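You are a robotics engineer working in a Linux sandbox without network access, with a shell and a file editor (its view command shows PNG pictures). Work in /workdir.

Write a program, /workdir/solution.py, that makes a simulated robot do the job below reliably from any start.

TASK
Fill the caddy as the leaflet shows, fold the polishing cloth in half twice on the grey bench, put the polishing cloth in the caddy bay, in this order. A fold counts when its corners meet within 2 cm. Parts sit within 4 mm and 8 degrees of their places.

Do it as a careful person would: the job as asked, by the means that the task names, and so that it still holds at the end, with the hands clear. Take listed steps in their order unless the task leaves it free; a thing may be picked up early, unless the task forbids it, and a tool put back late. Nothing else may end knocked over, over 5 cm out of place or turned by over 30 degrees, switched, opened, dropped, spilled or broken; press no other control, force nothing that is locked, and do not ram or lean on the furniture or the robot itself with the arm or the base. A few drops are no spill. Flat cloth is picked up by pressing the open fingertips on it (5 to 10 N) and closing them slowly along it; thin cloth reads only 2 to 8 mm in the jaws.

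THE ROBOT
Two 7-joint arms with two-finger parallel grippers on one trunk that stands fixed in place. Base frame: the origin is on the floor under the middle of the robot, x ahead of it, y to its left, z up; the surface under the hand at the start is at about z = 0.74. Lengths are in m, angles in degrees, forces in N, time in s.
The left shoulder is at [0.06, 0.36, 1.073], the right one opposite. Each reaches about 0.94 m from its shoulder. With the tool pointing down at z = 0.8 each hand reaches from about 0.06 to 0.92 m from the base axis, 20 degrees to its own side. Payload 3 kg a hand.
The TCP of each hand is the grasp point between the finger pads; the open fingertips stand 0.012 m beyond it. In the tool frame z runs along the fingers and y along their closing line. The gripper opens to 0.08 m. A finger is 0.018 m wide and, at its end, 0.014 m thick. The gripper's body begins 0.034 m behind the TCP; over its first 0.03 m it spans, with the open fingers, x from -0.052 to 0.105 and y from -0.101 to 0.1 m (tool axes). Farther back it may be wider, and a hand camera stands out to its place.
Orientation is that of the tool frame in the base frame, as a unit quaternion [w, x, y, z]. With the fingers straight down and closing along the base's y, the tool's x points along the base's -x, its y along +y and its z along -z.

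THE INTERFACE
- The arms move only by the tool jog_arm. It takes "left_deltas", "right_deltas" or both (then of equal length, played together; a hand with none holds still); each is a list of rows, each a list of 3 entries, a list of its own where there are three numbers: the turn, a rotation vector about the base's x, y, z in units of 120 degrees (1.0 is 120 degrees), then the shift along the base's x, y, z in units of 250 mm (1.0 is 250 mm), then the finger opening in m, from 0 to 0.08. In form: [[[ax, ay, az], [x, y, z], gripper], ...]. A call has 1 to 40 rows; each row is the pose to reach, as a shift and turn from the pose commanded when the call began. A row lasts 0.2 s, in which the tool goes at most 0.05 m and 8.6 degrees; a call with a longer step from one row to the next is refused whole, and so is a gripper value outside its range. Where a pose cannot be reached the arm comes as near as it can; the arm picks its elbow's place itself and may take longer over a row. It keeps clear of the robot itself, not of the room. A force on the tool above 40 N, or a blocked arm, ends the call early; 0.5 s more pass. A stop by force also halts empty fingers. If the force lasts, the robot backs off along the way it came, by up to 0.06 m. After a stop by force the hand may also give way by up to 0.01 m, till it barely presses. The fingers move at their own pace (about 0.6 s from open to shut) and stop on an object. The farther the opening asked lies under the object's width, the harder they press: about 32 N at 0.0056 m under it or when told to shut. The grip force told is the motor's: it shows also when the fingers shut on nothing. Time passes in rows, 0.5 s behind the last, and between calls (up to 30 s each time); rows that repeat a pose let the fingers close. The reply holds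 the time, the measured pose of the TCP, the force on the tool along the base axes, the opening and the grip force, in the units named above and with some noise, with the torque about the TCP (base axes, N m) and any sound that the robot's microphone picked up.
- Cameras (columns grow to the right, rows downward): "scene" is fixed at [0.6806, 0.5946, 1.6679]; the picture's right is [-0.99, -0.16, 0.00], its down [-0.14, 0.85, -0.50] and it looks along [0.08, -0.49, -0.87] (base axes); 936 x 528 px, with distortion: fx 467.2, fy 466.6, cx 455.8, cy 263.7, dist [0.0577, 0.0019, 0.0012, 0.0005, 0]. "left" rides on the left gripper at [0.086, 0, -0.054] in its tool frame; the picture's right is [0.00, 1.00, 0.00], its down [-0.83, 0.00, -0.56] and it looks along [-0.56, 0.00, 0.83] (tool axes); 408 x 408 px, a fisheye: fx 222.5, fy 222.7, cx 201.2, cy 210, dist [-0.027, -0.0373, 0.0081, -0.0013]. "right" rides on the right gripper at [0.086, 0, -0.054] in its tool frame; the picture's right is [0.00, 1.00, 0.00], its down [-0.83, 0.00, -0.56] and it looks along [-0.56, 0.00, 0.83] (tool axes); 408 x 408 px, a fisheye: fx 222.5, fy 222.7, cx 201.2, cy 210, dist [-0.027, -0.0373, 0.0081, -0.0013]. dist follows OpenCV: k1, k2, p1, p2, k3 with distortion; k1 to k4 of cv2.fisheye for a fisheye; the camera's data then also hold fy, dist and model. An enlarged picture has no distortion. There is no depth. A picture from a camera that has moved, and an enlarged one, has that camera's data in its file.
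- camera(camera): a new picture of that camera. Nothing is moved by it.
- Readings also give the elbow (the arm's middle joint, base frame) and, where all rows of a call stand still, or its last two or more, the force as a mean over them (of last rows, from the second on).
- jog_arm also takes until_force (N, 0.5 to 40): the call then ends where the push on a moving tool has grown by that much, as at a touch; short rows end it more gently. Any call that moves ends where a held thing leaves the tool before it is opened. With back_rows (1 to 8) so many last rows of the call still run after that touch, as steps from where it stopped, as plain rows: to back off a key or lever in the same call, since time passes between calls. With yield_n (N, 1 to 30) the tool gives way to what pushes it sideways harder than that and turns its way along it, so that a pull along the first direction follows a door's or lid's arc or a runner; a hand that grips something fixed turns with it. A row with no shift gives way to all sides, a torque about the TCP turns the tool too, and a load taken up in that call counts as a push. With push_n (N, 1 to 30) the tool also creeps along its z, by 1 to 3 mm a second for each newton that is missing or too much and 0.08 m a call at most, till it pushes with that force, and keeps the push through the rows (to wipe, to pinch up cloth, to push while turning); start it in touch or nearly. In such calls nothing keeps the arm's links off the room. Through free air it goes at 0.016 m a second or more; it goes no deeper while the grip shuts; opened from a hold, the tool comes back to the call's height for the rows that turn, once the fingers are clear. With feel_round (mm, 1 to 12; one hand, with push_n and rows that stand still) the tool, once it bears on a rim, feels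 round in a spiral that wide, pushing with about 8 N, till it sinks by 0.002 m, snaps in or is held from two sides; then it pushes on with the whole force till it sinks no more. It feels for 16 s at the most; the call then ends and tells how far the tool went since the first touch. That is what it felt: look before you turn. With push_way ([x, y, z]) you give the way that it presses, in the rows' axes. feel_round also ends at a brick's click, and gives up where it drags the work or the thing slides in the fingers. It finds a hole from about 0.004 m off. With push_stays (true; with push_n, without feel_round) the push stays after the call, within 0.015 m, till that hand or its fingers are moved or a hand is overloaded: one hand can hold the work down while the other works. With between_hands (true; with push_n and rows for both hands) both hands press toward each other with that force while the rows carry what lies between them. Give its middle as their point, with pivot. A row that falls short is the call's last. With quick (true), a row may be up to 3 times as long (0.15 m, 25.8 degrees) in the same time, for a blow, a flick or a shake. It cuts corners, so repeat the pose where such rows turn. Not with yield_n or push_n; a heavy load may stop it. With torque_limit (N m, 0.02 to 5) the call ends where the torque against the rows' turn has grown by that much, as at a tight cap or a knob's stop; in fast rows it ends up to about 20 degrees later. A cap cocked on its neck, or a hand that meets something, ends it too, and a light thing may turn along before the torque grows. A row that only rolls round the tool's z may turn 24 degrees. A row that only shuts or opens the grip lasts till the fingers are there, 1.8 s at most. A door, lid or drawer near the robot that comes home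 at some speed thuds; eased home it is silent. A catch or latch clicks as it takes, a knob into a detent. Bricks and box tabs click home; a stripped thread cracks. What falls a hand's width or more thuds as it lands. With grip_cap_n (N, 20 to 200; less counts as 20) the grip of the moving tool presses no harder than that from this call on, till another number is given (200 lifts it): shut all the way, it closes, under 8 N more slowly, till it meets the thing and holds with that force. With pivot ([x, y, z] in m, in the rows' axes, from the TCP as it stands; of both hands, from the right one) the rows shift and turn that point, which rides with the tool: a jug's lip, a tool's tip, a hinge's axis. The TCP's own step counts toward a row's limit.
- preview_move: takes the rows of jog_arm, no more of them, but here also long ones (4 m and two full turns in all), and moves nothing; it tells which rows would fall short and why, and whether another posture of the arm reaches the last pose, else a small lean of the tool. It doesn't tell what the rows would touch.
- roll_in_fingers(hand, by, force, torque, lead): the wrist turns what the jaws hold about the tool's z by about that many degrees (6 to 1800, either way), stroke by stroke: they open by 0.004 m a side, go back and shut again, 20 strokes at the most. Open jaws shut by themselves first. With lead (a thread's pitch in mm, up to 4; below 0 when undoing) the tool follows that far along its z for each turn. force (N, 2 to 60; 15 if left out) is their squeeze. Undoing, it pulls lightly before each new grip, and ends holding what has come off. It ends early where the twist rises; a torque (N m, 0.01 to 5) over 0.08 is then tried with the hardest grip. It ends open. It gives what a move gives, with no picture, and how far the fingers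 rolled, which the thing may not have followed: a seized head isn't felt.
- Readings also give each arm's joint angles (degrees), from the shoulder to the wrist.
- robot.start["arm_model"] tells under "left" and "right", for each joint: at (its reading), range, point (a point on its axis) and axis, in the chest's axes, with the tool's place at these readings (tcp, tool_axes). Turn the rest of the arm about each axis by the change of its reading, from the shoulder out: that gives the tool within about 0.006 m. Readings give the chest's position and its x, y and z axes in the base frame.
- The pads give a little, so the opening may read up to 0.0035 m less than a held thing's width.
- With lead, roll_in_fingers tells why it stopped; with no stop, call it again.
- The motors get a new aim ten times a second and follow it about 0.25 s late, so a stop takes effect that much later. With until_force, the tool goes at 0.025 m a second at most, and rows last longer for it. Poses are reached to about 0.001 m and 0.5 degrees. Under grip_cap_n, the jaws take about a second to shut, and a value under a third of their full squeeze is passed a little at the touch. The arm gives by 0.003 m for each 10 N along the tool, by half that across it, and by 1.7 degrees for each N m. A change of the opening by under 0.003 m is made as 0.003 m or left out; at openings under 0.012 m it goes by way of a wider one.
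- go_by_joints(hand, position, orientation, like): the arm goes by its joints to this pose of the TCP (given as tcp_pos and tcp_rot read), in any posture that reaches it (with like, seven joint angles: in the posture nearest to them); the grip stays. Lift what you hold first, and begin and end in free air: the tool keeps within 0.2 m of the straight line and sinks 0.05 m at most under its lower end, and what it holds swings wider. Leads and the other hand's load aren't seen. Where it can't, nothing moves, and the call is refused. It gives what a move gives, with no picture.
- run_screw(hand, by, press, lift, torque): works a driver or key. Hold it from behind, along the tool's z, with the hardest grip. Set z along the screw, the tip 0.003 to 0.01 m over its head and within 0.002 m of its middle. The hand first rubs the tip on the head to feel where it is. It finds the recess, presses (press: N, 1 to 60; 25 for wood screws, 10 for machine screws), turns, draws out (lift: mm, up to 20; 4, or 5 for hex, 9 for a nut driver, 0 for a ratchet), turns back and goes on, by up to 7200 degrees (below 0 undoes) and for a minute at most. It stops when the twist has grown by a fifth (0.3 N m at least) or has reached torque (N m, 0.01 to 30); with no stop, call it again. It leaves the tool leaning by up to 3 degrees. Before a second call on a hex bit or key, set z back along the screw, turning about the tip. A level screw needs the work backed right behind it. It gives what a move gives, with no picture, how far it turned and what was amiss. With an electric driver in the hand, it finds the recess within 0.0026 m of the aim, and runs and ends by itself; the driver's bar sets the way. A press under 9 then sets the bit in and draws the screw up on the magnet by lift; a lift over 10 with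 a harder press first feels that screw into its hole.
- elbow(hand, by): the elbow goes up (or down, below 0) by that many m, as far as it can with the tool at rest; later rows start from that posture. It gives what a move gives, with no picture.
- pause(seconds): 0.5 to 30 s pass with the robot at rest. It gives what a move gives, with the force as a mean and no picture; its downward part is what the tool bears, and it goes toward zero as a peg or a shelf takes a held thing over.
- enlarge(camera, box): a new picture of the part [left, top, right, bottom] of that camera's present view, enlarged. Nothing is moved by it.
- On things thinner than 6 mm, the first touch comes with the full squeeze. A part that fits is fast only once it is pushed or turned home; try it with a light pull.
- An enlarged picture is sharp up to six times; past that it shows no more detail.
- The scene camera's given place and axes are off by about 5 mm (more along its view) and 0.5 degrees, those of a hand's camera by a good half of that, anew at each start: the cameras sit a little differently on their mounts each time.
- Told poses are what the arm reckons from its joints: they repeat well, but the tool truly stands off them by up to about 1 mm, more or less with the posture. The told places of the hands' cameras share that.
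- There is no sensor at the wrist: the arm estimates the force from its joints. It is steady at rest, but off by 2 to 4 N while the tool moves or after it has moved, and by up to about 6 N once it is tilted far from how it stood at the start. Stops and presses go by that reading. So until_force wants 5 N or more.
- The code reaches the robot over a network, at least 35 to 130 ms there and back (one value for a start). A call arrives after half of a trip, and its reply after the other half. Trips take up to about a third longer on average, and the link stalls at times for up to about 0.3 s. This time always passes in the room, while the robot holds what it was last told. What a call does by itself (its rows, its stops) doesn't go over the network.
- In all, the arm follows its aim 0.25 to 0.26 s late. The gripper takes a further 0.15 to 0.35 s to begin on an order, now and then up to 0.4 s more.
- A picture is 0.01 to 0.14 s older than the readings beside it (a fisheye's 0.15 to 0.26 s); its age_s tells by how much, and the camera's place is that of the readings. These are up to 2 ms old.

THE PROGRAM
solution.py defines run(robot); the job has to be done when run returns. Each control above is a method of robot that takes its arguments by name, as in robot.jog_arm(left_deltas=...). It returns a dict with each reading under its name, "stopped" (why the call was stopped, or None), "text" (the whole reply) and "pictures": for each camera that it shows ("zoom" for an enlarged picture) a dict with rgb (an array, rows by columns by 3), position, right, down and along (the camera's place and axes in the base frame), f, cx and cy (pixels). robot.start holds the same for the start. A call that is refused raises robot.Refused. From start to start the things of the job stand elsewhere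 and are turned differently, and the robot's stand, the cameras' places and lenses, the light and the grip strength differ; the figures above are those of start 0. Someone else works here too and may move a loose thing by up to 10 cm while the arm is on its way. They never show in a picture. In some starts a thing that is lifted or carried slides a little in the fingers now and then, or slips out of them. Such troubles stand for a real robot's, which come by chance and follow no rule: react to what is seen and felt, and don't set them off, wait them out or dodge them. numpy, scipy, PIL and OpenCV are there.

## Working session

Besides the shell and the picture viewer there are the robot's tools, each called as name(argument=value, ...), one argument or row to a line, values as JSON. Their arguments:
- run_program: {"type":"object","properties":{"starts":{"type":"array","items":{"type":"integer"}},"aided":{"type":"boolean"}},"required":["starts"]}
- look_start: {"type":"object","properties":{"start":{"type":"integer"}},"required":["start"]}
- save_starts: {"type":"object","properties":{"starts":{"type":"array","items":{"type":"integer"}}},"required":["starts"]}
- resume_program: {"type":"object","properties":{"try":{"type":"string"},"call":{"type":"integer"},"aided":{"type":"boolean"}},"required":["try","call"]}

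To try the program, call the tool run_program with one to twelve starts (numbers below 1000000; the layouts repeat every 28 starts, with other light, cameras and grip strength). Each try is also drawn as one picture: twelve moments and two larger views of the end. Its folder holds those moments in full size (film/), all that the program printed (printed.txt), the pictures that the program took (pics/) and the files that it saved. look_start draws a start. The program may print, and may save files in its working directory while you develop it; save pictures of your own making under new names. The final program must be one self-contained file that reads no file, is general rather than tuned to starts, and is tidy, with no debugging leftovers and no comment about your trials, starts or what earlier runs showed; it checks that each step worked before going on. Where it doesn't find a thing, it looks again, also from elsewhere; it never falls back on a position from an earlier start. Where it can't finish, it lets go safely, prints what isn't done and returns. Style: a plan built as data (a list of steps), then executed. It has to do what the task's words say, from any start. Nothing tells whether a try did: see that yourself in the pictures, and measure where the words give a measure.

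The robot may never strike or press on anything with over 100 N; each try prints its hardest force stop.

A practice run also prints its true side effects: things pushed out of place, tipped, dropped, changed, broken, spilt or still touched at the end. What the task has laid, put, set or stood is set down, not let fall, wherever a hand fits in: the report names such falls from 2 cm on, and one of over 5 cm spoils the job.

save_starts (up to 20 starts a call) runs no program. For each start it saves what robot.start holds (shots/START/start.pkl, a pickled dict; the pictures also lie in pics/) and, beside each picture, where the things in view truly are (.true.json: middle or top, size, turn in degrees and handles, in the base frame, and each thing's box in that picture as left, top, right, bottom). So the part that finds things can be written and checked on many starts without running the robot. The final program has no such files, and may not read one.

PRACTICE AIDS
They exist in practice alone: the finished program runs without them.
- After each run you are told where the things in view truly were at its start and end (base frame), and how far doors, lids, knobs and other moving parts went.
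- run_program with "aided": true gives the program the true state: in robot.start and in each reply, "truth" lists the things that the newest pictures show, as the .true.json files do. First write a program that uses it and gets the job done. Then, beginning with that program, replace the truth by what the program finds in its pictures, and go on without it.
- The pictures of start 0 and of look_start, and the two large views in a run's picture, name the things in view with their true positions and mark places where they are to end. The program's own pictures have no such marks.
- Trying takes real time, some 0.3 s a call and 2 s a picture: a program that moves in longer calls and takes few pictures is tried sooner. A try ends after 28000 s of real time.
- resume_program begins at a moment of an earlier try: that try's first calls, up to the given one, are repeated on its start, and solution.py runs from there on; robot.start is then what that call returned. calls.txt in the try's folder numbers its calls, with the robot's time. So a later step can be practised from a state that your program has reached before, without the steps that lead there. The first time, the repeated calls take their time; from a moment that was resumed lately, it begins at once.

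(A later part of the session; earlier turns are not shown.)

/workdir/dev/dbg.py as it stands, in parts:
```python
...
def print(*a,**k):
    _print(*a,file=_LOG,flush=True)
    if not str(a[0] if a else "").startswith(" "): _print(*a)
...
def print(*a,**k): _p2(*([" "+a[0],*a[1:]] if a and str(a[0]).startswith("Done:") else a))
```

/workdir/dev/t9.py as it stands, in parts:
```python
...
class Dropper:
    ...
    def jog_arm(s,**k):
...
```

```bash
cd /workdir; ls runs/064_start1007/pics | grep png | sort -n | tr '\n' ' ' | cut -c1-2200; cat dev/dbg.py dev/t5.py dev/t8.py dev/mk.sh; ls dev
```

```text
000_left.png 000_right.png 000_scene.png 003_right.png 006_right.png 008_right.png 012_right.png 014_right.png 018_right.png 024_left.png 026_left.png 030_left.png 032_left.png 036_left.png 044_left.png 046_right.png 050_right.png 059_left.png 061_left.png 064_left.png 066_right.png 069_right.png 083_left.png 087_left.png 089_left.png 097_zoom.png 106_left.png 108_left.png 111_right.png 113_right.png 127_left.png 131_left.png 133_left.png 141_zoom.png 148_zoom.png 155_left.png 157_left.png 159_right.png 162_right.png 175_left.png 180_left.png 182_left.png 189_zoom.png 198_left.png 200_left.png 203_zoom.png 208_left.png 215_zoom.png 217_right.png 235_zoom.png 237_left.png 247_zoom.png 249_zoom.png 252_left.png 269_zoom.png 271_zoom.png 277_right.png 285_zoom.png 292_left.png 299_zoom.png 300_zoom.png 313_zoom.png 317_zoom.png 321_right.png 328_zoom.png 331_zoom.png 334_zoom.png 338_zoom.png 347_zoom.png 352_left.png 359_zoom.png 362_zoom.png 365_zoom.png 368_zoom.png 379_zoom.png 382_right.png 389_zoom.png 392_left.png 399_zoom.png 402_zoom.png 406_zoom.png 409_zoom.png 413_right.png 430_zoom.png 433_right.png 440_zoom.png 443_zoom.png 446_zoom.png 450_zoom.png 460_zoom.png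 462_right.png 470_zoom.png 473_zoom.png 476_zoom.png 479_zoom.png 488_zoom.png 492_right.png 498_zoom.png 507_zoom.png 510_left.png 527_zoom.png 531_left.png 539_zoom.png 542_right.png 558_zoom.png 563_left.png 570_zoom.png 573_zoom.png 576_zoom.png 579_zoom.png 588_zoom.png 593_left.png 600_zoom.png 603_zoom.png 606_zoom.png 609_zoom.png 619_zoom.png 624_left.png 631_zoom.png 634_right.png 651_zoom.png 654_left.png 670_zoom.png 673_left.png 690_zoom.png 693_left.png 710_zoom.png 713_left.png 729_zoom.png 732_left.png 749_zoom.png 752_right.png 759_zoom.png 762_left.png 779_zoom.png 782_left.png 798_zoom.png 801_left.png 818_zoom.png 821_left.png 838_zoom.png 841_left.png 857_zoom.png 860_left.png 879_zoom.png 882_left.png 898_zoom.png 901_left.png 918_zoom.png 921_left.png 937_zoom.png 940_left.png 957_zoom.png 960_left.png 976_zoom.png 981_left.png 988_zoom.png 991_zoom.png 994_zoom.png 997_zoom.png 1000_right.png 1017_zoom.png 1022_left.png 1029_zoom.png 1032_zoom.png 1035_zoom.png 1038_zoo

# ======== debugging overlay
import time as _time, pickle as _pickle, traceback as _tb
_LOG=open("log.txt","w"); _print=print
def print(*a,**k):
    _print(*a,file=_LOG,flush=True)
    if not str(a[0] if a else "").startswith(" "): _print(*a)
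class Spy:
    def __init__(s, robot): s._r=robot; s.start=robot.start; s.Refused=robot.Refused; s.truth={t["name"]:t for t in robot.start.get("truth") or []}; s.n=0; s.base=0; s.t0=_time.time(); s.quiet=False
    def __getattr__(s, name):
        f=getattr(s._r,name)
        def call(**k):
            try: r=f(**k); s.n+=1
            except s.Refused as e: print("  REFUSED",name,str(e)[:200]); raise
            new={t["name"]:t for t in r.get("truth") or []}; s.fresh=new or getattr(s,"fresh",{}); s.truth.update(new)
            if name=="jog_arm":
                hs=[h for h in HANDS if h+"_deltas" in k]; o={a:b for a,b in k.items() if "deltas" not in a}
                print(f"  #{s.n+s.base} t={r['t']} real={_time.time()-s.t0:.0f} n={len(k[hs[0]+'_deltas'])}",o or ""," | ".join(f"{h[0]} {r[h+'_tcp_pos']} F{r[h+'_force']} w{r[h+'_grip_width']} ey{r[h+'_elbow'][1]:.2f} q3 {r[h+'_joint angles'][2]:.0f}" for h in hs),(r["stopped"] or "")[:110],*[l[:160] for l in r["text"].split("\n") if not l.startswith(("t:","left_","right_","chest","stopped","left joints","right joints"))])
            elif name=="go_by_joints": h=k["hand"]; print(f"  #{s.n+s.base} joints {h}",np.round(k["like"]).tolist(),"->",r[h+"_joint angles"],r[h+"_tcp_pos"],r["stopped"] or "")
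            else: print(f"  #{s.n+s.base} {name}",k if name!="preview_move" else r["text"][:200])
            return r
        return call
def _show(x):
    if isinstance(x,np.ndarray): return str(x.round(4).tolist()) if x.size<20 else f"<{x.shape}>"
    if isinstance(x,(Sighting,Caddy)): return str({k:_show(v) for k,v in vars(x).items()})
    if isinstance(x,Part): return x.name
    if isinstance(x,(tuple,list)): return "("+", ".join(map(_show,x))+")"
    if isinstance(x,float): return f"{x:.4f}"
    return repr(x) if isinstance(x,(int,str,bool,np.bool_,type(None))) else type(x).__name__
def _log(name):
    f=globals()[name]
    def g(*a,**k):
        r=f(*a,**k); extra=""
        part=next((x for x in a if isinstance(x,Part)),None); T=SPY.truth
        if name=="find_part" and r is None: return r
        if name in("find_part","find_foot","find_again") and part.name in T: t=T[part.name]; extra=f"TRUE {t['centre']} tilt {t['tilt']} z {t['foot_top_z']}"
        if name=="find_caddy" and "care caddy" in T: extra=f"TRUE {T['care caddy']['centre']} {T['care caddy']['yaw']}"
        print("   >",name,part.name if part else "",_show(a[2]) if name in("find_foot","find_socket") else "","->",_show(r),extra); return r
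    globals()[name]=g
for _n in ("find_front","fit_mount","find_caddy","find_socket","find_part","find_foot","find_again"): _log(_n)
def spy(robot):
    global SPY
    SPY=Spy(robot); return SPY
import os as _os
_CL=[0]
def _truth():
    t=SPY.truth.get("polishing cloth")
    if not t: return None,""
    oc=np.array(t["own_corners"]); d=length(oc[:,None]-oc[None]); pair=lambda a,b,c,e: round(1000*max(d[a,b],d[c,e]))
    return oc,f"TRUE {(oc*1000).round().astype(int).tolist()} top {t['top_z']} sides {(1000*length(oc-np.roll(oc,-1,0))).round().astype(int).tolist()} diag {round(1000*d[0,2])},{round(1000*d[1,3])} fold1 {min(pair(0,1,2,3),pair(0,3,1,2))} worst {round(1000*d.max())}"
def _draw(c,truth,half=0.22):
    v=c.view; im=np.ascontiguousarray(np.clip(v.rgb*1.2,0,255)[...,::-1].astype(np.uint8)); im[~v.seen]//=2
    P=lambda xy: tuple(int(round(a)) for a in v.index(np.asarray(xy)[:2])[::-1])
    for p in c.outline[::4]: im[P(p)[::-1]]=(0,255,0)
    for k in c.corners():
        for e in k.edges: cv2.line(im,P(k.tip),P(k.tip+e*0.02),(255,255,0),1)
        cv2.putText(im,f"{k.flaw:.1f}",P(k.tip-(k.edges.sum(0))*0.014),0,0.5,(0,255,255),1)
    for t in (truth if truth is not None else []): cv2.circle(im,P(t),4,(255,0,255),1)
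    cx,cy=P(c.centre); n=int(half/v.cell)
    return np.pad(im,((n,n),(n,n),(0,0)))[cy:cy+2*n,cx:cx+2*n]
_fc=find_cloth
def find_cloth(picture,*a,**k):
    c=_fc(picture,*a,**k); oc,txt=_truth()
    if c is None: print("   > cloth None",txt); return c
    cv2.imwrite(f"c{SPY.n+SPY.base:03d}.png",_draw(c,oc))
    print(f"   > cloth c{SPY.n+SPY.base:03d} whole {c.whole} area {c.area:.4f} tips {(c.tips()*1000).round().astype(int).tolist()} sides {(c.sides()*1000).round().astype(int).tolist()} flaw {[round(float(k.flaw),1) for k in c.quad()]} skew {c.skew*1000:.0f}\n        ",txt)
    return c
def _trace(cls,*names):
    for name in names:
        def wrapd(f,name=name):
            def g(*a,**k):
                print(f" == {name} at call {SPY.n+SPY.base} real {_time.time()-SPY.t0:.0f}",*[x.name for x in a if isinstance(x,Part)]); save_state()
                return f(*a,**k)
            return g
        setattr(cls,name,wrapd(getattr(cls,name)))
STATE={}
def _keep(cls):
    init=cls.__init__
    def g(self,*a): init(self,*a); STATE[cls.__name__]=self
    cls.__init__=g
for _c in (Rig,Bench,Filler,Handler,Spreader,Folder): _keep(_c)
def save_state():
    b,r,f=STATE["Bench"],STATE["Rig"],STATE["Folder"]
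    d=dict(front=b.front,mount=dict(r.mount),caddy=b.caddy and (b.caddy.centre,b.caddy.yaw),aim={h:vars(p) for h,p in r.aim.items()},t=r.reading["t"],
           last_seen=STATE["Handler"].last_seen,way=f.way,size=f.size,heap=b.heap,standing={p.name:v for p,v in b.standing.items()},seated=[p.name for p in b.seated])
    STATE.setdefault("all",{})[SPY.n+SPY.base]=d; _pickle.dump(STATE["all"],open("state.pkl","wb"))
def restore(d,call):
    b,r=STATE["Bench"],STATE["Rig"]; SPY.base=call
    b.front=d["front"]; r.mount=d["mount"]; b.caddy=d["caddy"] and Caddy(*d["caddy"]); r.aim={h:Pose(**v) for h,v in d["aim"].items()}; b.heap=d["heap"]
    b.standing={p:d["standing"][p.name] for p in PARTS if p.name in d["standing"]}; b.seated={p for p in PARTS if p.name in d.get("seated",[q.name for q in PARTS])}
    STATE["Handler"].last_seen=d["last_seen"]; STATE["Folder"].way=d["way"]; STATE["Folder"].size=d["size"]
def resume(robot,*points):
    """points: (run, call, first step); the one whose pose fits is taken"""
    rig=Rig(spy(robot)); plan=make_plan(rig); opts=[]
    for name,call,step in points:
        S=_pickle.load(open(f"/workdir/runs/{name}/state.pkl","rb")); d=S[min(S,key=lambda c:abs(c-call))]
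        opts.append((sum(length(d["aim"][h]["p"]-rig.aim[h].p) for h in HANDS),call,step,d,name))
    miss,call,step,d,name=min(opts,key=lambda o:o[0]); here=rig.aim; restore(d,call)
    import json
    SPY.start=dict(SPY.start,pictures={h:dict({k:(np.array(v) if isinstance(v,list) else v) for k,v in json.load(open(f"/workdir/runs/{name}/pics/000_{h}.json")).items()},rgb=np.zeros((408,408,3))) for h in HANDS})
    if miss>0.005: print("POSE DIFFERS",miss); rig.aim={h:p.but(grip=max(0.002,rig.width(h))) for h,p in here.items()}
    return rig,plan,step
_trace(Spreader,"spread","peel","draw_in","relay","square_up","fetch","take_next_corner","lay_out")
_trace(Folder,"fold_once","fold_again","crease","stow","smooth","settle"); _trace(Handler,"scoop","put_down"); _trace(Filler,"seat","draw_caddy","insert","take_lying","move_clear","roll_out")
_p2=print
def print(*a,**k): _p2(*([" "+a[0],*a[1:]] if a and str(a[0]).startswith("Done:") else a))
_run=run
def run(robot):
    _run(spy(robot)); robot.camera(camera="scene"); print(_truth()[1][-40:],"calls",SPY.n)
_run=run
def run(robot):
    """parts, spread, then a deliberate mess (kind by the random light), then the rest"""
    rig=Rig(spy(robot)); plan=make_plan(rig); h=STATE["Handler"]; kind=int(robot.start["pictures"]["left"]["f"]*1000)%3
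    execute(plan[:(5,6,7)[kind]],robot.Refused); print("KIND",kind)
    if kind==0:
        c=h.look(); h.pinch(c,{"right":Pose(at(c.centre+[0,-0.11],TOUCH),90,grip=0.044)}); h.put_down()
    left=execute(plan[4:6],robot.Refused); print("left",[s.task for s in left]); print(_truth()[1][-40:],"calls",SPY.n)
#!/bin/bash
cd /workdir; cat src/[a-z]_*.py "$@" > solution.py; python3 -c "import ast;ast.parse(open('/workdir/solution.py').read())"
L.sh
cl.py
cl.sh
cs.sh
dbg.py
e1.py
e10.py
e11.py
e12.py
e13.py
e14.py
e15.py
e16.py
e17.py
e18.py
e19.py
e2.py
e20.py
e21.py
e22.py
e23.py
e24.py
e25.py
e26.py
e27.py
e28.py
e29.py
e3.py
e30.py
e31.py
e32.py
e33.py
e34.py
e4.py
e5.py
e6.py
e7.py
e8.py
e9.py
ed.py
il.sh
kin.py
last.sh
lib.py
logs.py
mk.sh
orth.py
pics.py
pt.py
q.py
s1.py
s2.py
s3.py
s4.py
s5.py
sheet.py
sum.sh
t1.py
t10.py
t11.py
t12.py
t2.py
t3.py
t4.py
t5.py
t6.py
t7.py
t8.py
t9.py
tab.py
tile.py
util.py
v1.py
v2.py
whole.sh
```

```bash
cd /workdir; cat > /tmp/mont.py <<'E'
import sys,cv2,numpy as np,glob
run,out,cols,size=sys.argv[1],sys.argv[2],int(sys.argv[3]),int(sys.argv[4])
ims=[]
for n in sys.argv[5:]:
    f=glob.glob(f"/workdir/runs/{run}/pics/{int(n):03d}_*.png")[0]
    im=cv2.resize(cv2.imread(f),(size,size),interpolation=cv2.INTER_AREA); cv2.putText(im,n,(5,20),0,0.7,(0,255,255),2); ims.append(im)
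while len(ims)%cols: ims.append(np.zeros_like(ims[0]))
cv2.imwrite(out,np.vstack([np.hstack(ims[i:i+cols]) for i in range(0,len(ims),cols)]))
E
python /tmp/mont.py 064_start1007 /tmp/m1.png 4 380 247 249 269 271 277 285 292 299 300 313 317 321
```

```text
(no output)
```

View /tmp/m1.png

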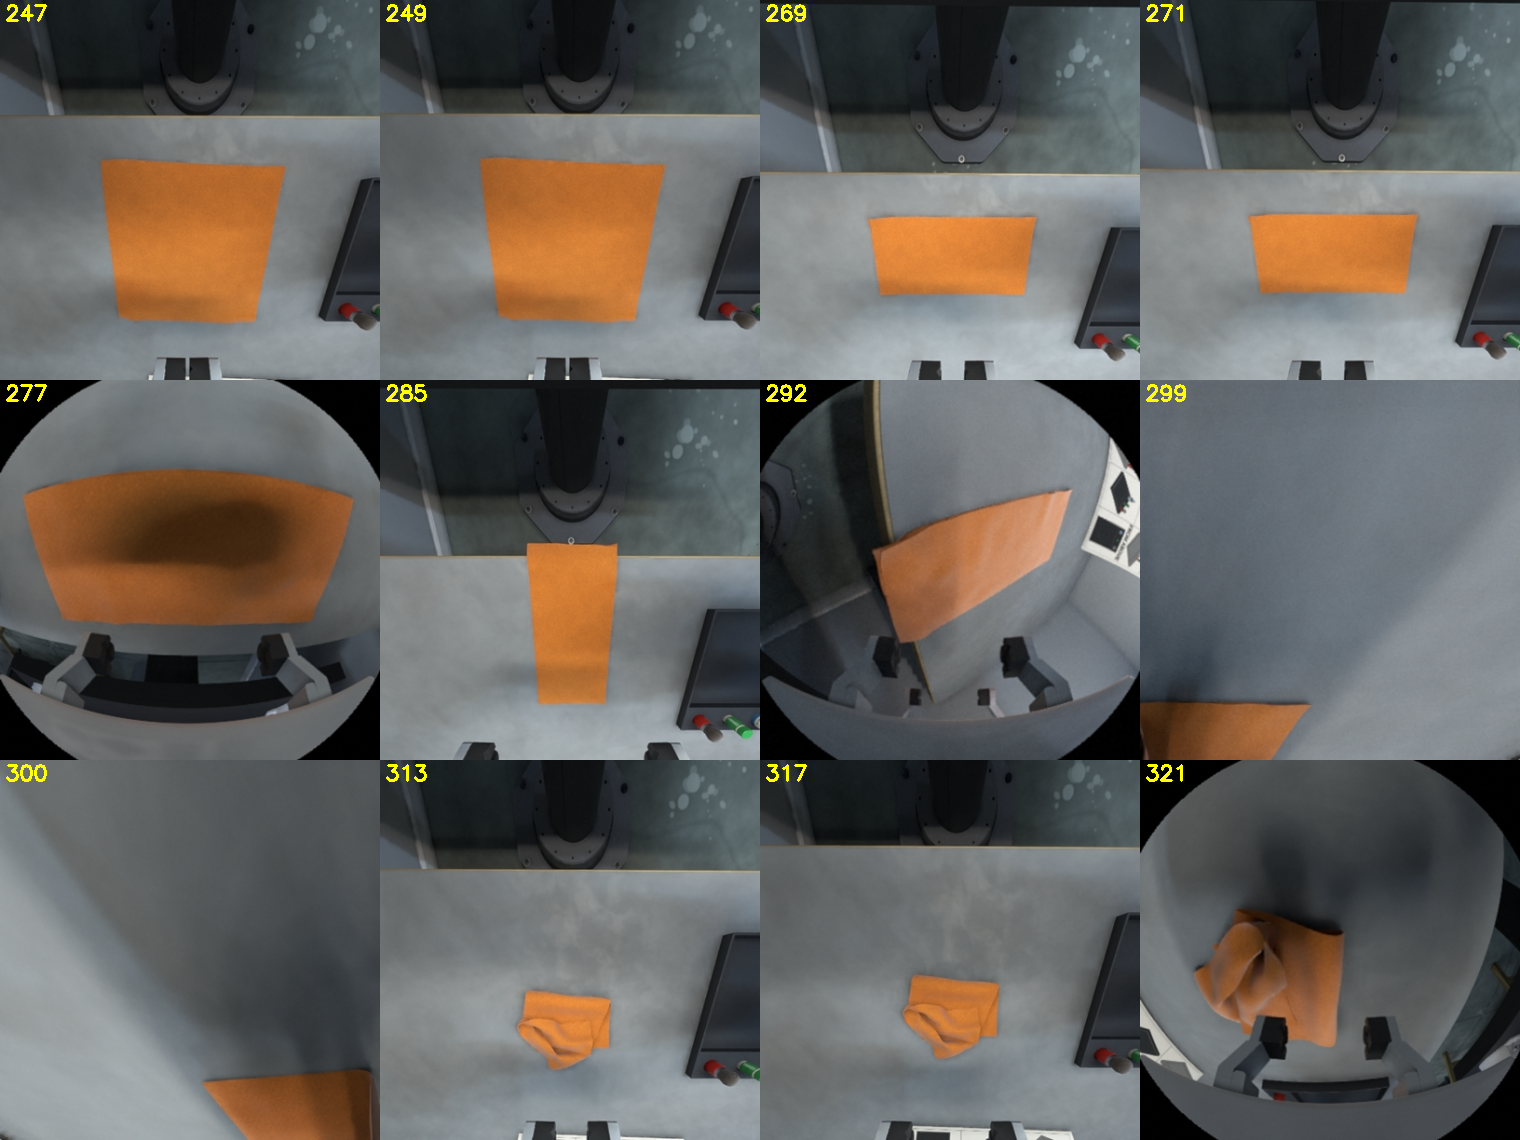

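```bash
cd /workdir; for s in 1000 1001 1002 1003 1006 1007 1008 1010; do python - <<E
L=[l.split() for l in open("runs/064_start$s/calls.txt")]
i=[k for k in range(1,len(L)) if L[k][3]=="enlarge" and L[k-1][3]=="enlarge"][0]
print($s,L[i][0]," ".join(f"{L[k][3][:3]}:{float(L[k][1])-float(L[k-1][1]):.1f}" for k in range(i-12,i+12)))
E
done; grep -n "fold_again" -A32 runs/059_start2*/log.txt | head -45 | cut -c1-260
```

```text
1000 240 jog:2.6 go_:3.8 go_:3.9 jog:1.6 cam:0.0 jog:1.3 jog:0.7 jog:1.2 jog:1.3 jog:1.2 jog:3.4 enl:0.1 enl:0.6 jog:3.4 jog:1.2 jog:2.2 jog:1.0 go_:1.5 jog:2.2 jog:2.4 jog:1.0 go_:1.6 jog:2.0 jog:2.5
1001 236 jog:2.6 go_:4.0 go_:4.0 jog:1.6 cam:0.3 jog:1.3 jog:0.9 jog:1.6 jog:1.4 jog:1.3 jog:4.4 enl:0.2 enl:0.7 jog:3.4 jog:1.3 jog:2.2 jog:1.1 go_:1.5 jog:2.4 jog:2.5 jog:1.0 go_:1.7 jog:2.1 jog:2.7
1002 245 elb:0.9 go_:3.8 go_:3.2 jog:1.7 cam:0.1 jog:1.3 jog:0.8 jog:1.2 jog:1.4 jog:1.2 jog:3.7 enl:0.2 enl:0.6 jog:3.4 jog:1.3 jog:2.2 jog:1.2 go_:1.6 jog:2.3 jog:2.4 jog:1.0 go_:1.7 jog:2.2 jog:2.7
1003 257 jog:3.4 go_:3.9 go_:3.7 jog:2.3 cam:0.1 jog:1.3 jog:0.8 jog:1.2 jog:1.3 jog:1.2 jog:4.0 enl:0.1 enl:0.7 jog:3.4 jog:1.2 jog:2.2 jog:1.1 go_:1.7 jog:2.3 jog:2.4 jog:1.0 go_:1.8 jog:2.0 jog:2.6
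1006 272 jog:2.6 go_:3.9 go_:3.9 jog:1.5 cam:0.1 jog:1.2 jog:0.7 jog:1.4 jog:1.2 jog:1.4 jog:3.3 enl:0.1 enl:0.5 jog:3.2 jog:1.2 jog:2.1 jog:1.0 go_:1.5 jog:2.2 jog:2.3 jog:1.0 go_:1.5 jog:2.1 jog:2.5
1007 260 jog:2.6 go_:3.8 go_:3.9 jog:1.5 cam:0.1 jog:1.2 jog:0.7 jog:1.2 jog:1.2 jog:1.2 jog:4.5 enl:0.0 enl:0.6 jog:3.3 jog:5.5 jog:2.2 jog:1.0 go_:1.4 jog:2.2 jog:2.3 jog:1.0 go_:1.6 jog:1.9 jog:2.6
1008 252 jog:2.6 go_:3.5 go_:3.9 jog:1.6 cam:0.1 jog:1.2 jog:0.8 jog:1.2 jog:1.4 jog:1.2 jog:4.4 enl:0.0 enl:0.7 jog:3.4 jog:1.2 jog:2.2 jog:0.9 go_:1.7 jog:2.2 jog:2.4 jog:0.9 go_:1.7 jog:2.0 jog:2.6
1010 248 jog:2.6 go_:3.9 go_:3.7 jog:1.6 cam:0.0 jog:1.3 jog:0.7 jog:1.2 jog:1.3 jog:1.1 jog:3.6 enl:0.1 enl:0.6 jog:3.2 jog:1.1 jog:2.2 jog:1.0 go_:1.5 jog:2.2 jog:2.3 jog:1.0 go_:1.5 jog:2.0 jog:2.6
runs/059_start280/log.txt:303: == fold_again at call 225 real 646
runs/059_start280/log.txt-304-  #226 t=394.4 real=647 n=4  r [0.6519, -0.0431, 1.045] F[-0.4, -1.3, -1.0] w0.0124 ey-0.30 
runs/059_start280/log.txt-305-  #227 enlarge {'camera': 'right', 'box': [82, 32, 322, 272]}
runs/059_start280/log.txt-306-   > cloth c227 whole True area 0.0452 tips [[575, 108], [581, -193], [728, -194], [726, 108]] sides [301, 148, 302, 151] flaw [0.5, 0.7, 0.7, 0.7] skew 5
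runs/059_start280/log.txt-307-         TRUE [[574, 106, 745], [579, -183, 746], [580, -193, 746], [576, 102, 743]] top 0.748 sides [289, 10, 295, 5] diag 299,285 fold1 10 worst 299
runs/059_start280/log.txt-308-  #228 t=397.5 real=652 n=8  r [0.6516, -0.0442, 0.988] F[1.0, -0.3, 0.1] w0.08 ey-0.32 
runs/059_start280/log.txt-309-  #229 t=399.9 real=654 n=8  r [0.652, -0.0431, 0.9323] F[1.1, -1.3, -0.4] w0.08 ey-0.34 
runs/059_start280/log.txt-310-  #230 joints right [28.0, 20.0, 0.0, 110.0, 0.0, 50.0, -92.0] -> [26.1, 31.2, 2.2, 94.5, 0.5, 57.3, -92.6] [0.6513, -0.0423, 0.9319] 
runs/059_start280/log.txt-311-  #231 t=404.9 real=658 n=12  r [0.652, -0.0432, 0.8335] F[1.1, -0.9, 0.1] w0.08 ey-0.26 
runs/059_start280/log.txt-312-  #232 camera {'camera': 'right'}
runs/059_start280/log.txt-313-  #233 t=406.5 real=661 n=4  r [0.6523, -0.0428, 0.7595] F[0.8, -0.8, 0.7] w0.08 ey-0.25 
runs/059_start280/log.txt-314-  #234 t=408.5 real=668 n=7 {'push_n': 7} r [0.6524, -0.0426, 0.754] F[1.1, -0.6, 5.2] w0.08 ey-0.25 
runs/059_start280/log.txt-315-  #235 t=412.3 real=680 n=16 {'push_n': 7} r [0.6631, 0.0001, 0.7542] F[2.9, -2.0, 6.9] w0.08 ey-0.19 
runs/059_start280/log.txt-316-  #236 t=413.7 real=683 n=4  r [0.6607, -0.0008, 0.809] F[1.0, -2.4, -0.2] w0.08 ey-0.20 
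runs/059_start280/log.txt-317-  #237 t=414.7 real=684 n=2  r [0.6609, -0.0005, 0.8747] F[0.6, -0.3, -0.6] w0.08 ey-0.21 
runs/059_start280/log.txt-318-  #238 t=416.8 real=687 n=7  r [0.6607, -0.0003, 0.9598] F[0.9, -0.5, 0.2] w0.08 ey-0.21 
runs/059_start280/log.txt-319-  #239 t=419.4 real=688 n=10  r [0.6618, -0.0005, 1.0451] F[0.9, -1.2, -0.3] w0.08 ey-0.21 
runs/059_start280/log.txt-320-  #240 enlarge {'camera': 'right', 'box': [82, 32, 322, 273]}
runs/059_start280/log.txt-321-   > cloth c240 whole True area 0.0448 tips [[519, 74], [516, -72], [814, -70], [814, 81]] sides [146, 298, 150, 295] flaw [1.1, 0.7, 0.6, 0.4] skew -7
runs/059_start280/log.txt-322-         TRUE [[810, 79, 745], [522, 74, 744], [512, 72, 738], [807, 77, 743]] top 0.746 sides [288, 12, 295, 4] diag 298,285 fold1 12 worst 298
runs/059_start280/log.txt-323- == scoop at call 240 real 691
runs/059_start280/log.txt-324-  #241 t=422.5 real=693 n=7  l [0.5529, 0.2272, 0.9502] F[1.9, 0.4, 0.2] w0.056 ey0.33 | r [0.624, -0.0596, 0.9727] F[1.1, -1.1, -0.2] w0.056 ey-0.24 
runs/059_start280/log.txt-325-  #242 t=425.1 real=695 n=10  l [0.5862, 0.1261, 0.9009] F[2.6, 1.1, -0.7] w0.056 ey0.29 | r [0.5865, -0.1187, 0.9008] F[0.8, -0.3, 0.0] w0.056 ey-0.27 
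runs/059_start280/log.txt-326-  #243 joints left [-2.0, 30.0, 25.0, 140.0, -132.0, 35.0, 53.0] -> [-14.5, 18.2, 33.7, 133.2, -122.5, 10.2, 41.5] [0.5369, 0.1266, 0.8804] 
runs/059_start280/log.txt-327-  #244 joints right [-1.0, 30.0, 25.0, 140.0, -132.0, 35.0, 54.0] -> [-12.0, 18.4, 32.1, 132.8, -120.7, 10.5, 40.5] [0.537, -0.1188, 0.8801] 
runs/059_start280/log.txt-328-  #245 t=434.1 real=704 n=5  l [0.5167, 0.0563, 0.8294] F[2.4, 1.8, 0.2] w0.056 ey0.34 | r [0.5163, -0.0487, 0.8298] F[2.7, 0.1, 0.1] w0.056 ey-0.33 
runs/059_start280/log.txt-329-  #246 camera {'camera': 'left'}
runs/059_start280/log.txt-330-  #247 t=435.7 real=707 n=3  l [0.5163, 0.0562, 0.7501] F[1.7, 1.1, 0.8] w0.056 ey0.34 | r [0.517, -0.0485, 0.7505] F[1.4, -1.8, 0.1] w0.056 ey-0.33 
runs/059_start280/log.txt-331-  #248 t=436.5 real=708 n=1  l [0.529, 0.0563, 0.7503] F[0.9, 0.4, 0.6] w0.056 ey0.34 | r [0.5282, -0.0487, 0.7503] F[0.8, -1.5, -0.5] w0.056 ey-0.33 
runs/059_start280/log.txt-332-  #249 t=437.7 real=711 n=1  l [0.529, 0.0563, 0.7504] F[0.9, 0.5, 0.6] w0.0298 ey0.34 | r [0.5283, -0.0488, 0.7503] F[0.9, -1.6, -0.5] w0.03 ey-0.33 
runs/059_start280/log.txt-333-  #250 t=439.1 real=715 n=1  l [0.5242, 0.058, 0.7562] F[0.9, 1.0, 0.5] w0.0238 ey0.34 | r [0.5237, -0.0507, 0.7566] F[2.0, -0.7, -0.9] w0.024 ey-0.33 
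runs/059_start280/log.txt-334-  #251 t=440.3 real=720 n=1 {'grip_cap_n': 40} l [0.5242, 0.058, 0.7562] F[0.9, 1.1, 0.5] w0.0024 ey0.34 | r [0.5237, -0.0506, 0.7565] F[1.9, -0.9, -0.8] w0.0026 ey-0.33 
runs/059_start280/log.txt-335-  #252 t=444.8 real=742 n=19  l [0.5672, 0.0602, 0.8748] F[1.1, -1.3, -1.2] w0.0024 ey0.41 | r [0.5675, -0.0484, 0.8747] F[0.2, -1.0, 0.0] w0.0024 ey-0.40 
--
runs/059_start281/log.txt:316: == fold_again at call 235 real 630
runs/059_start281/log.txt-317-  #236 t=394.3 real=632 n=4  r [0.6205, -0.0949, 1.0441] F[-0.3, -3.1, -1.2] w0.0125 ey-0.31 
runs/059_start281/log.txt-318-  #237 enlarge {'camera': 'right', 'box': [77, 27, 321, 271]}
runs/059_start281/log.txt-319-   > cloth c237 whole True area 0.0463 tips [[542, 55], [546, -244], [696, -246], [696, 57]] sides [298, 150, 303, 154] flaw [0.6, 0.5, 0.5, 0.6] skew 1
runs/059_start281/log.txt-320-         TRUE [[543, 54, 745], [547, -238, 745], [546, -239, 744], [554, 55, 743]] top 0.756 sides [292, 2, 294, 11] diag 293,293 fold1 11 worst 294
runs/059_start281/log.txt-321-  #238 t=397.3 real=636 n=8  r [0.6202, -0.0948, 0.988] F[1.0, -2.1, -0.5] w0.0796 ey-0.33 
runs/059_start281/log.txt-322-  #239 t=399.5 real=639 n=8  r [0.6198, -0.0947, 0.9309] F[1.5, -3.8, -0.6] w0.0796 ey-0.34 
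runs/059_start281/log.txt-323-  #240 t=402.5 real=641 n=12  r [0.619, -0.0945, 0.8337] F[0.8, -4.0, -2.2] w0.0796 ey-0.36 
runs/059_start281/log.txt-324-  #241 camera {'camera': 'right'}
runs/059_start281/log.txt-325-  #242 t=404.0 real=644 n=4  r [0.6193, -0.0943, 0.7597] F[1.5, -2.3, -0.2] w0.0796 ey-0.36 
runs/059_start281/log.txt-326-  #243 t=405.9 real=648 n=7 {'push_n': 7} r [0.6198, -0.0942, 0.7542] F[0.2, -4.2, 6.9] w0.0796 ey-0.36 
```

```bash
cd /workdir; sed -n 105,215p runs/064_start1005/calls.txt | awk '{printf "%s:%s:%s ",$1,$2,substr($4,1,3)}'; echo; ls runs/064_start1005/pics | grep png | sort -n | tr '\n' ' ' | cut -c300-1400; cat > solution.py <<'E'
def run(robot):
    print(robot.start["text"])
    hold = [[[0, 0, 0], [0, 0, 0], 0.016]]
    print(robot.preview_move(left_deltas=hold, right_deltas=hold)["text"])
    robot.camera(camera="scene")
    print(robot.jog_arm(left_deltas=hold, right_deltas=hold)["text"])
    robot.camera(camera="scene")
E
```

```text
105:181.8:jog 106:183.0:jog 107:185.7:jog 108:185.8:cam 109:189.5:jog 110:189.6:cam 111:191.7:jog 112:191.8:cam 113:194.9:jog 114:195.0:cam 115:195.9:jog 116:198.5:jog 117:199.9:jog 118:201.2:jog 119:204.0:jog 120:206.2:jog 121:207.4:jog 122:208.7:jog 123:211.3:jog 124:213.2:jog 125:215.6:jog 126:215.7:cam 127:218.2:jog 128:220.6:jog 129:220.7:cam 130:225.6:jog 131:225.7:cam 132:226.6:jog 133:229.3:jog 134:230.7:jog 135:232.0:jog 136:235.4:jog 137:235.5:enl 138:237.1:jog 139:238.3:jog 140:239.6:jog 141:240.8:jog 142:242.0:jog 143:245.7:jog 144:246.9:jog 145:248.2:jog 146:249.2:jog 147:251.8:jog 148:253.7:jog 149:253.8:cam 150:257.3:jog 151:257.4:cam 152:260.3:jog 153:260.4:cam 154:263.5:jog 155:263.6:cam 156:266.8:jog 157:266.9:cam 158:269.4:jog 159:271.8:jog 160:271.9:cam 161:275.3:jog 162:277.6:jog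 163:280.8:jog 164:283.1:jog 165:284.8:jog 166:286.3:jog 167:288.7:jog 168:291.1:jog 169:293.8:jog 170:295.6:jog 171:295.7:cam 172:298.8:jog 173:298.9:cam 174:301.8:jog 175:302.7:elb 176:302.8:cam 177:306.1:jog 178:306.2:cam 179:309.1:jog 180:309.3:cam 181:311.5:jog 182:314.0:jog 183:314.1:cam 184:317.4:jog 185:319.6:jog 186:322.9:jog 187:325.1:jog 188:326.9:jog 189:328.3:jog 190:330.3:go_ 191:332.2:jog 192:336.9:go_ 193:338.5:jog 194:340.3:jog 195:341.9:jog 196:344.2:jog 197:348.8:go_ 198:351.0:jog 199:353.8:jog 200:354.0:cam 201:356.3:jog 202:358.8:jog 203:358.9:cam 204:363.8:jog 205:363.9:cam 206:364.8:jog 207:367.4:jog 208:368.9:jog 209:370.1:jog 210:373.6:jog 211:373.7:enl 212:375.3:jog 213:376.6:jog 214:377.8:jog 215:380.5:jog 
_left.png 095_right.png 097_right.png 112_left.png 117_left.png 119_left.png 127_zoom.png 134_left.png 136_left.png 138_right.png 140_right.png 154_left.png 158_left.png 160_left.png 167_zoom.png 180_left.png 182_left.png 185_left.png 187_left.png 189_left.png 192_left.png 205_left.png 207_left.png 210_left.png 212_left.png 215_left.png 218_left.png 237_left.png 240_left.png 243_left.png 249_zoom.png 258_left.png 260_left.png 263_zoom.png 269_left.png 276_zoom.png 278_right.png 295_zoom.png 298_left.png 307_zoom.png 309_zoom.png 312_left.png 329_zoom.png 331_zoom.png 335_right.png 343_zoom.png 350_left.png 357_zoom.png 358_zoom.png 371_zoom.png 373_zoom.png 375_right.png 381_zoom.png 384_right.png 394_zoom.png 396_left.png 403_left.png 411_left.png 419_left.png 421_zoom.png 423_zoom.png 425_left.png 431_left.png 433_zoom.png 
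```

resume_program(
  try="064_start1007",
  call=261,
  aided=true,
)

```text
start 1007: the program ran to its end; ended at 436 s after 4 calls; force stops 0; side effects: cc cloth is still touched; picture: runs/065_start1007/film.png
truly, at the start (base frame, m): care caddy middle [0.588, 0.345, 0.752], turned -90.0 degrees; pocket spray middle [0.588, -0.275, 0.789], turned -90.0 degrees; swab tube middle [0.689, -0.261, 0.776], turned -64.0 degrees; dusting brush middle [0.48, -0.265, 0.781], turned -94.0 degrees; polishing cloth middle [0.591, -0.014, 0.755], its own corners [[0.623, 0.052, 0.746], [0.56, 0.008, 0.741], [0.549, -0.133, 0.741], [0.695, 0.013, 0.741]], 25% lying open; grey bench top [0.788, 0.075, 0.74], turned -90.0 degrees; caddy bay top [0.56, 0.345, 0.744], turned -90.0 degrees
truly, at the end (base frame, m): care caddy middle [0.588, 0.345, 0.752], turned -90.0 degrees; pocket spray middle [0.684, 0.411, 0.793], turned -10.0 degrees; swab tube middle [0.685, 0.342, 0.78], turned -48.0 degrees; dusting brush middle [0.686, 0.277, 0.785], turned -62.0 degrees; polishing cloth middle [0.588, -0.001, 0.746], its own corners [[0.655, 0.074, 0.745], [0.643, 0.069, 0.769], [0.642, 0.07, 0.769], [0.651, 0.071, 0.743]], 26% lying open; grey bench top [0.788, 0.075, 0.74], turned -90.0 degrees; caddy bay top [0.56, 0.345, 0.744], turned -90.0 degrees; care caddy leaflet middle [0.99, 0.071, 0.873], turned -93.0 degrees
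t: 430.4
left_tcp_pos: [0.6351, 0.0534, 0.7687]
left_tcp_rot: [-0.09, 0.675, 0.7, -0.214]
left_force: [-1.3, 1.6, 0.0]
left_torque: [-0.28, -0.25, 0.16]
left_grip_width: 0.0024
left_gripper_force: 42.3
left_joint angles: [-6.8, 62.5, 40.0, 81.7, -18.1, 65.5, -56.1]
left_elbow: [0.3742, 0.3438, 1.1631]
right_tcp_pos: [0.639, -0.0542, 0.768]
right_tcp_rot: [-0.091, -0.674, 0.702, 0.21]
right_force: [1.3, -0.8, -1.2]
right_torque: [0.07, 0.31, 0.02]
right_grip_width: 0.0114
right_gripper_force: 41.2
right_joint angles: [-8.0, 64.1, 42.2, 80.6, -21.1, 66.4, -54.5]
right_elbow: [0.3761, -0.3491, 1.156]
left joints allow a turn about the tool's z of: [170.0, -190.0]
right joints allow a turn about the tool's z of: [190.0, -170.0]
chest position: [-0.0001, 0.0001, 1.073]
chest axes: [[1.0, 0.0, 0.0002], [0.0, 1.0, -0.0001], [-0.0002, 0.0001, 1.0]]
every row is in reach
t: 436.1
left_tcp_pos: [0.6352, 0.0533, 0.7688]
left_tcp_rot: [-0.09, 0.675, 0.7, -0.214]
left_force: [-1.6, 1.8, 0.1]
left_mean force: [-1.58, 1.72, 0.05]
left_torque: [-0.26, -0.27, 0.13]
left_grip_width: 0.0156
left_gripper_force: 0.1
left_joint angles: [-6.9, 62.5, 40.1, 81.8, -18.0, 65.5, -56.1]
left_elbow: [0.3742, 0.3438, 1.1631]
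right_tcp_pos: [0.6385, -0.0541, 0.768]
right_tcp_rot: [-0.092, -0.674, 0.702, 0.212]
right_force: [0.2, -1.7, -1.4]
right_mean force: [0.28, -1.6, -1.45]
right_torque: [0.13, 0.21, 0.0]
right_grip_width: 0.0164
right_gripper_force: 0.3
right_joint angles: [-8.0, 64.2, 42.2, 80.5, -21.0, 66.7, -54.6]
right_elbow: [0.3761, -0.348, 1.1561]
left joints allow a turn about the tool's z of: [170.0, -190.0]
right joints allow a turn about the tool's z of: [190.0, -170.0]
chest position: [0.0001, 0.0, 1.073]
chest axes: [[1.0, 0.0, 0.0], [0.0, 1.0, 0.0], [0.0, 0.0, 1.0]]
```

```bash
cd /workdir; ls runs/065_start1007/pics; cat > solution.py <<'E'
def run(robot):
    def show(r):
        print(r["t"], *[(r[h + "_tcp_pos"], r[h + "_force"], r[h + "_grip_width"]) for h in ("left", "right")], r["stopped"])
    def go(shift, g, n=3):
        rows = [[[0, 0, 0], [s * (i + 1) / n / 0.25 for s in shift], g] for i in range(n)]
        show(robot.jog_arm(left_deltas=rows, right_deltas=rows))
    show(robot.start)
    robot.camera(camera="right"); robot.camera(camera="left")
    go((0, 0, 0), 0.016, 1)
    robot.camera(camera="right")
    go((0.015, 0, 0.02), 0.016)
    robot.camera(camera="right")
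    go((0, 0, 0.04), 0.016, 5)
    robot.camera(camera="right"); robot.camera(camera="left")
    go((0, 0, 0.04), 0.016, 5)
    r = robot.camera(camera="right")
    print([t for t in r["truth"] if t["name"] == "polishing cloth"][0]["own_corners"])
E
```

```text
304_scene.json
304_scene.png
306_scene.json
306_scene.png
```

resume_program(
  try="064_start1007",
  call=261,
  aided=true,
)

```text
start 1007: the program ran to its end; ended at 441 s after 11 calls; force stops 0; side effects: none; picture: runs/066_start1007/film.png
truly, at the start (base frame, m): care caddy middle [0.588, 0.345, 0.752], turned -90.0 degrees; pocket spray middle [0.588, -0.275, 0.789], turned -90.0 degrees; swab tube middle [0.689, -0.261, 0.776], turned -64.0 degrees; dusting brush middle [0.48, -0.265, 0.781], turned -94.0 degrees; polishing cloth middle [0.591, -0.014, 0.755], its own corners [[0.623, 0.052, 0.746], [0.56, 0.008, 0.741], [0.549, -0.133, 0.741], [0.695, 0.013, 0.741]], 25% lying open; grey bench top [0.788, 0.075, 0.74], turned -90.0 degrees; caddy bay top [0.56, 0.345, 0.744], turned -90.0 degrees
truly, at the end (base frame, m): care caddy middle [0.588, 0.345, 0.752], turned -90.0 degrees; pocket spray middle [0.684, 0.411, 0.793], turned -10.0 degrees; swab tube middle [0.685, 0.342, 0.78], turned -48.0 degrees; dusting brush middle [0.686, 0.277, 0.785], turned -62.0 degrees; polishing cloth middle [0.618, -0.015, 0.746], its own corners [[0.655, 0.074, 0.745], [0.733, 0.011, 0.741], [0.623, 0.019, 0.747], [0.651, 0.071, 0.743]], 31% lying open; grey bench top [0.788, 0.075, 0.74], turned -90.0 degrees; caddy bay top [0.56, 0.345, 0.744], turned -90.0 degrees; care caddy leaflet middle [0.99, 0.071, 0.873], turned -93.0 degrees
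430.4 ([0.6351, 0.0534, 0.7687], [-1.3, 1.6, 0.0], 0.0024) ([0.639, -0.0542, 0.768], [1.3, -0.8, -1.2], 0.0114) None
436.1 ([0.6352, 0.0533, 0.7688], [-1.6, 1.7, 0.1], 0.0156) ([0.6385, -0.0541, 0.768], [0.2, -1.7, -1.4], 0.0164) None
437.3 ([0.65, 0.0536, 0.7887], [-3.5, 1.7, -3.6], 0.0156) ([0.6535, -0.0542, 0.788], [-1.1, -2.6, -0.7], 0.0164) None
438.9 ([0.6503, 0.0543, 0.8287], [-0.7, 1.6, -2.4], 0.0156) ([0.6537, -0.0547, 0.8283], [0.0, -1.4, -2.2], 0.0164) None
440.5 ([0.65, 0.0541, 0.8684], [-0.4, 0.6, -2.8], 0.0156) ([0.6534, -0.0542, 0.8681], [-0.7, -0.9, -2.2], 0.0164) None
[[0.655, 0.074, 0.745], [0.733, 0.011, 0.741], [0.623, 0.019, 0.747], [0.651, 0.071, 0.743]]
```

```bash
cd /workdir; L=$(ls runs/066_start1007/pics | grep png | sed 's/_.*//' | tr '\n' ' '); echo $L; python /tmp/mont.py 066_start1007 /tmp/m1.png 4 400 $L
```

```text
304 305 307 309 311 312 314
```

View /tmp/m1.png

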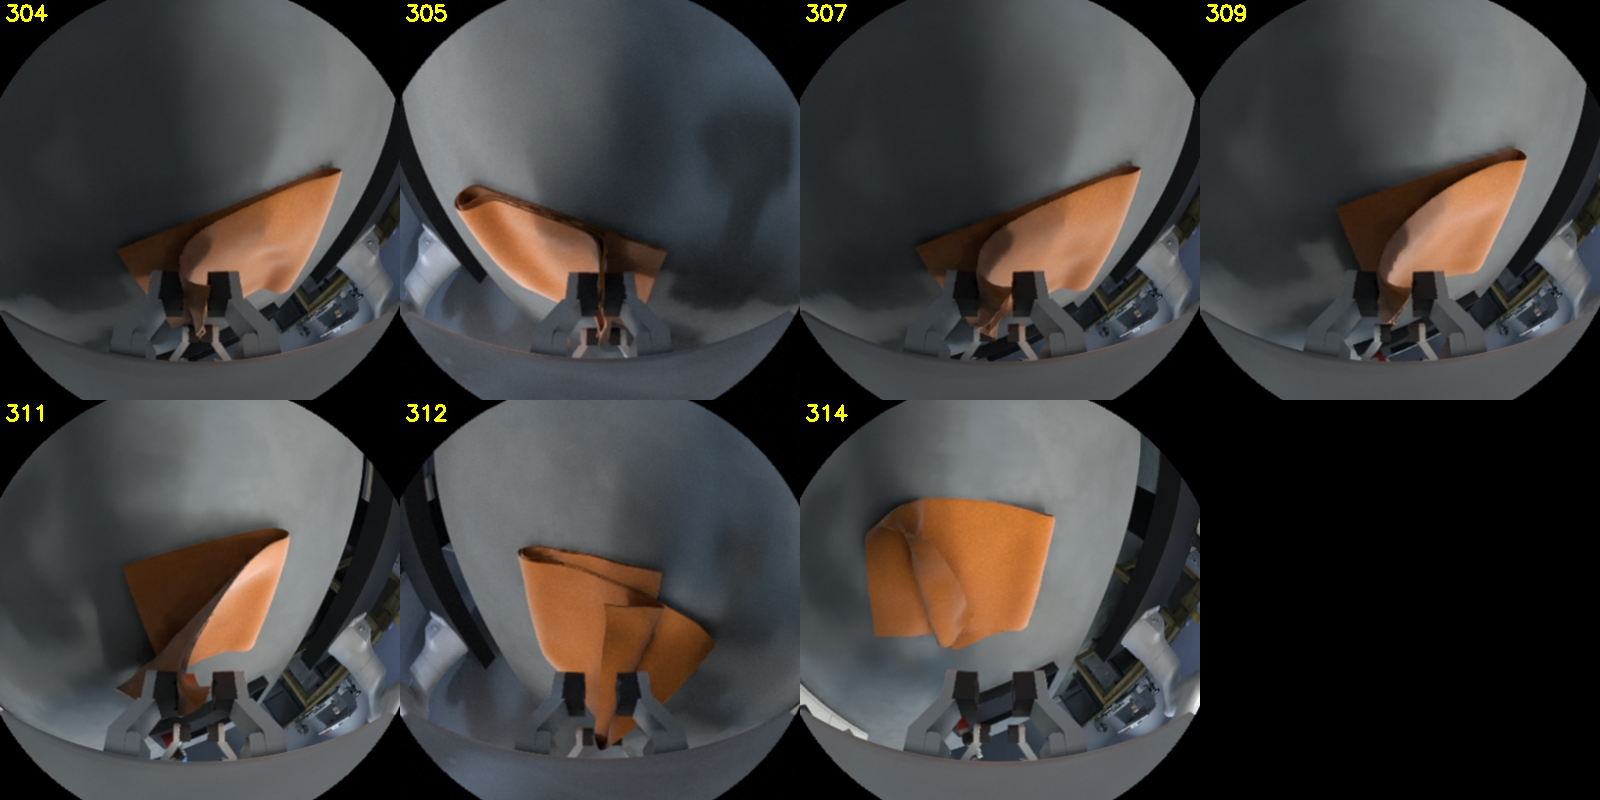

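```bash
cd /workdir; cat > solution.py <<'E'
def run(robot):
    G = {h: robot.start[h + "_grip_width"] + 0.014 for h in ("left", "right")}
    def show(r):
        print(r["t"], *[(r[h + "_tcp_pos"], r[h + "_force"], r[h + "_grip_width"]) for h in ("left", "right")], r["stopped"])
    def go(shift, n=3):
        show(robot.jog_arm(**{h + "_deltas": [[[0, 0, 0], [s * (i + 1) / n / 0.25 for s in shift], G[h]] for i in range(n)] for h in G}))
    go((0, 0, 0), 1)
    robot.camera(camera="right")
    go((0.015, 0, 0.02))
    robot.camera(camera="right")
    go((0, 0, 0.04), 5)
    robot.camera(camera="right")
    go((0, 0, 0.04), 5)
    r = robot.camera(camera="right")
    print([t for t in r["truth"] if t["name"] == "polishing cloth"][0]["own_corners"])
E
```

```text
(no output)
```

resume_program(
  try="064_start1007",
  call=261,
  aided=true,
)

```text
start 1007: the program ran to its end; ended at 436 s after 8 calls; force stops 0; side effects: none; picture: runs/067_start1007/film.png
truly, at the start (base frame, m): care caddy middle [0.588, 0.345, 0.752], turned -90.0 degrees; pocket spray middle [0.588, -0.275, 0.789], turned -90.0 degrees; swab tube middle [0.689, -0.261, 0.776], turned -64.0 degrees; dusting brush middle [0.48, -0.265, 0.781], turned -94.0 degrees; polishing cloth middle [0.591, -0.014, 0.755], its own corners [[0.623, 0.052, 0.746], [0.56, 0.008, 0.741], [0.549, -0.133, 0.741], [0.695, 0.013, 0.741]], 25% lying open; grey bench top [0.788, 0.075, 0.74], turned -90.0 degrees; caddy bay top [0.56, 0.345, 0.744], turned -90.0 degrees
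truly, at the end (base frame, m): care caddy middle [0.588, 0.345, 0.752], turned -90.0 degrees; pocket spray middle [0.684, 0.411, 0.793], turned -10.0 degrees; swab tube middle [0.685, 0.342, 0.78], turned -48.0 degrees; dusting brush middle [0.686, 0.277, 0.785], turned -62.0 degrees; polishing cloth middle [0.589, -0.001, 0.744], its own corners [[0.655, 0.074, 0.743], [0.655, 0.072, 0.744], [0.653, 0.071, 0.747], [0.651, 0.071, 0.741]], 26% lying open; grey bench top [0.788, 0.075, 0.74], turned -90.0 degrees; caddy bay top [0.56, 0.345, 0.744], turned -90.0 degrees; care caddy leaflet middle [0.99, 0.071, 0.873], turned -93.0 degrees
431.5 ([0.6353, 0.0532, 0.7687], [-1.9, 1.7, -0.1], 0.0164) ([0.6387, -0.0542, 0.7679], [1.7, -0.8, -2.0], 0.0254) None
432.8 ([0.6498, 0.0535, 0.7888], [-2.1, 1.9, -3.7], 0.0164) ([0.6536, -0.0544, 0.7875], [0.3, -0.1, -3.1], 0.0254) None
434.4 ([0.6502, 0.0543, 0.8285], [-0.1, 0.8, -1.2], 0.0164) ([0.6538, -0.0548, 0.8278], [0.2, -3.0, -2.4], 0.0254) None
436.0 ([0.6499, 0.0541, 0.8683], [-0.9, 2.0, -2.6], 0.0164) ([0.6534, -0.0544, 0.8683], [-0.7, -2.3, -0.7], 0.0254) None
[[0.655, 0.074, 0.743], [0.655, 0.072, 0.744], [0.653, 0.071, 0.747], [0.651, 0.071, 0.741]]
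```

```bash
cd /workdir; python /tmp/mont.py 064_start1005 /tmp/m2.png 4 380 154 158 160 167 180 182 185 187; L=$(ls runs/067_start1007/pics | grep png | sed 's/_.*//' | tr '\n' ' '); python /tmp/mont.py 067_start1007 /tmp/m1.png 4 380 $L; python -c "
import cv2,numpy as np
cv2.imwrite('/tmp/m3.png',np.vstack([cv2.imread('/tmp/m1.png'),cv2.imread('/tmp/m2.png')]))"; grep -n "release(" src/*.py
```

```text
src/f_fold.py:103:        self.release(poses, 0.03)
src/f_fold.py:166:    def release(self, hands, opening, away=(0, 0, 0.01)):
src/f_fold.py:190:            self.release(holding, 0.04)
src/f_fold.py:295:        handler.release(HANDS, 0.036)
src/f_fold.py:366:        handler.release(HANDS, 0.012, (0.025, 0, 0.008))
src/f_fold.py:418:        handler.release(HANDS, 0.016, (0.015, 0, 0.02))
src/f_fold.py:469:        handler.release(["left"], 0.02, at(0.01 * heading(path[-1].yaw - 90), 0.025))
```

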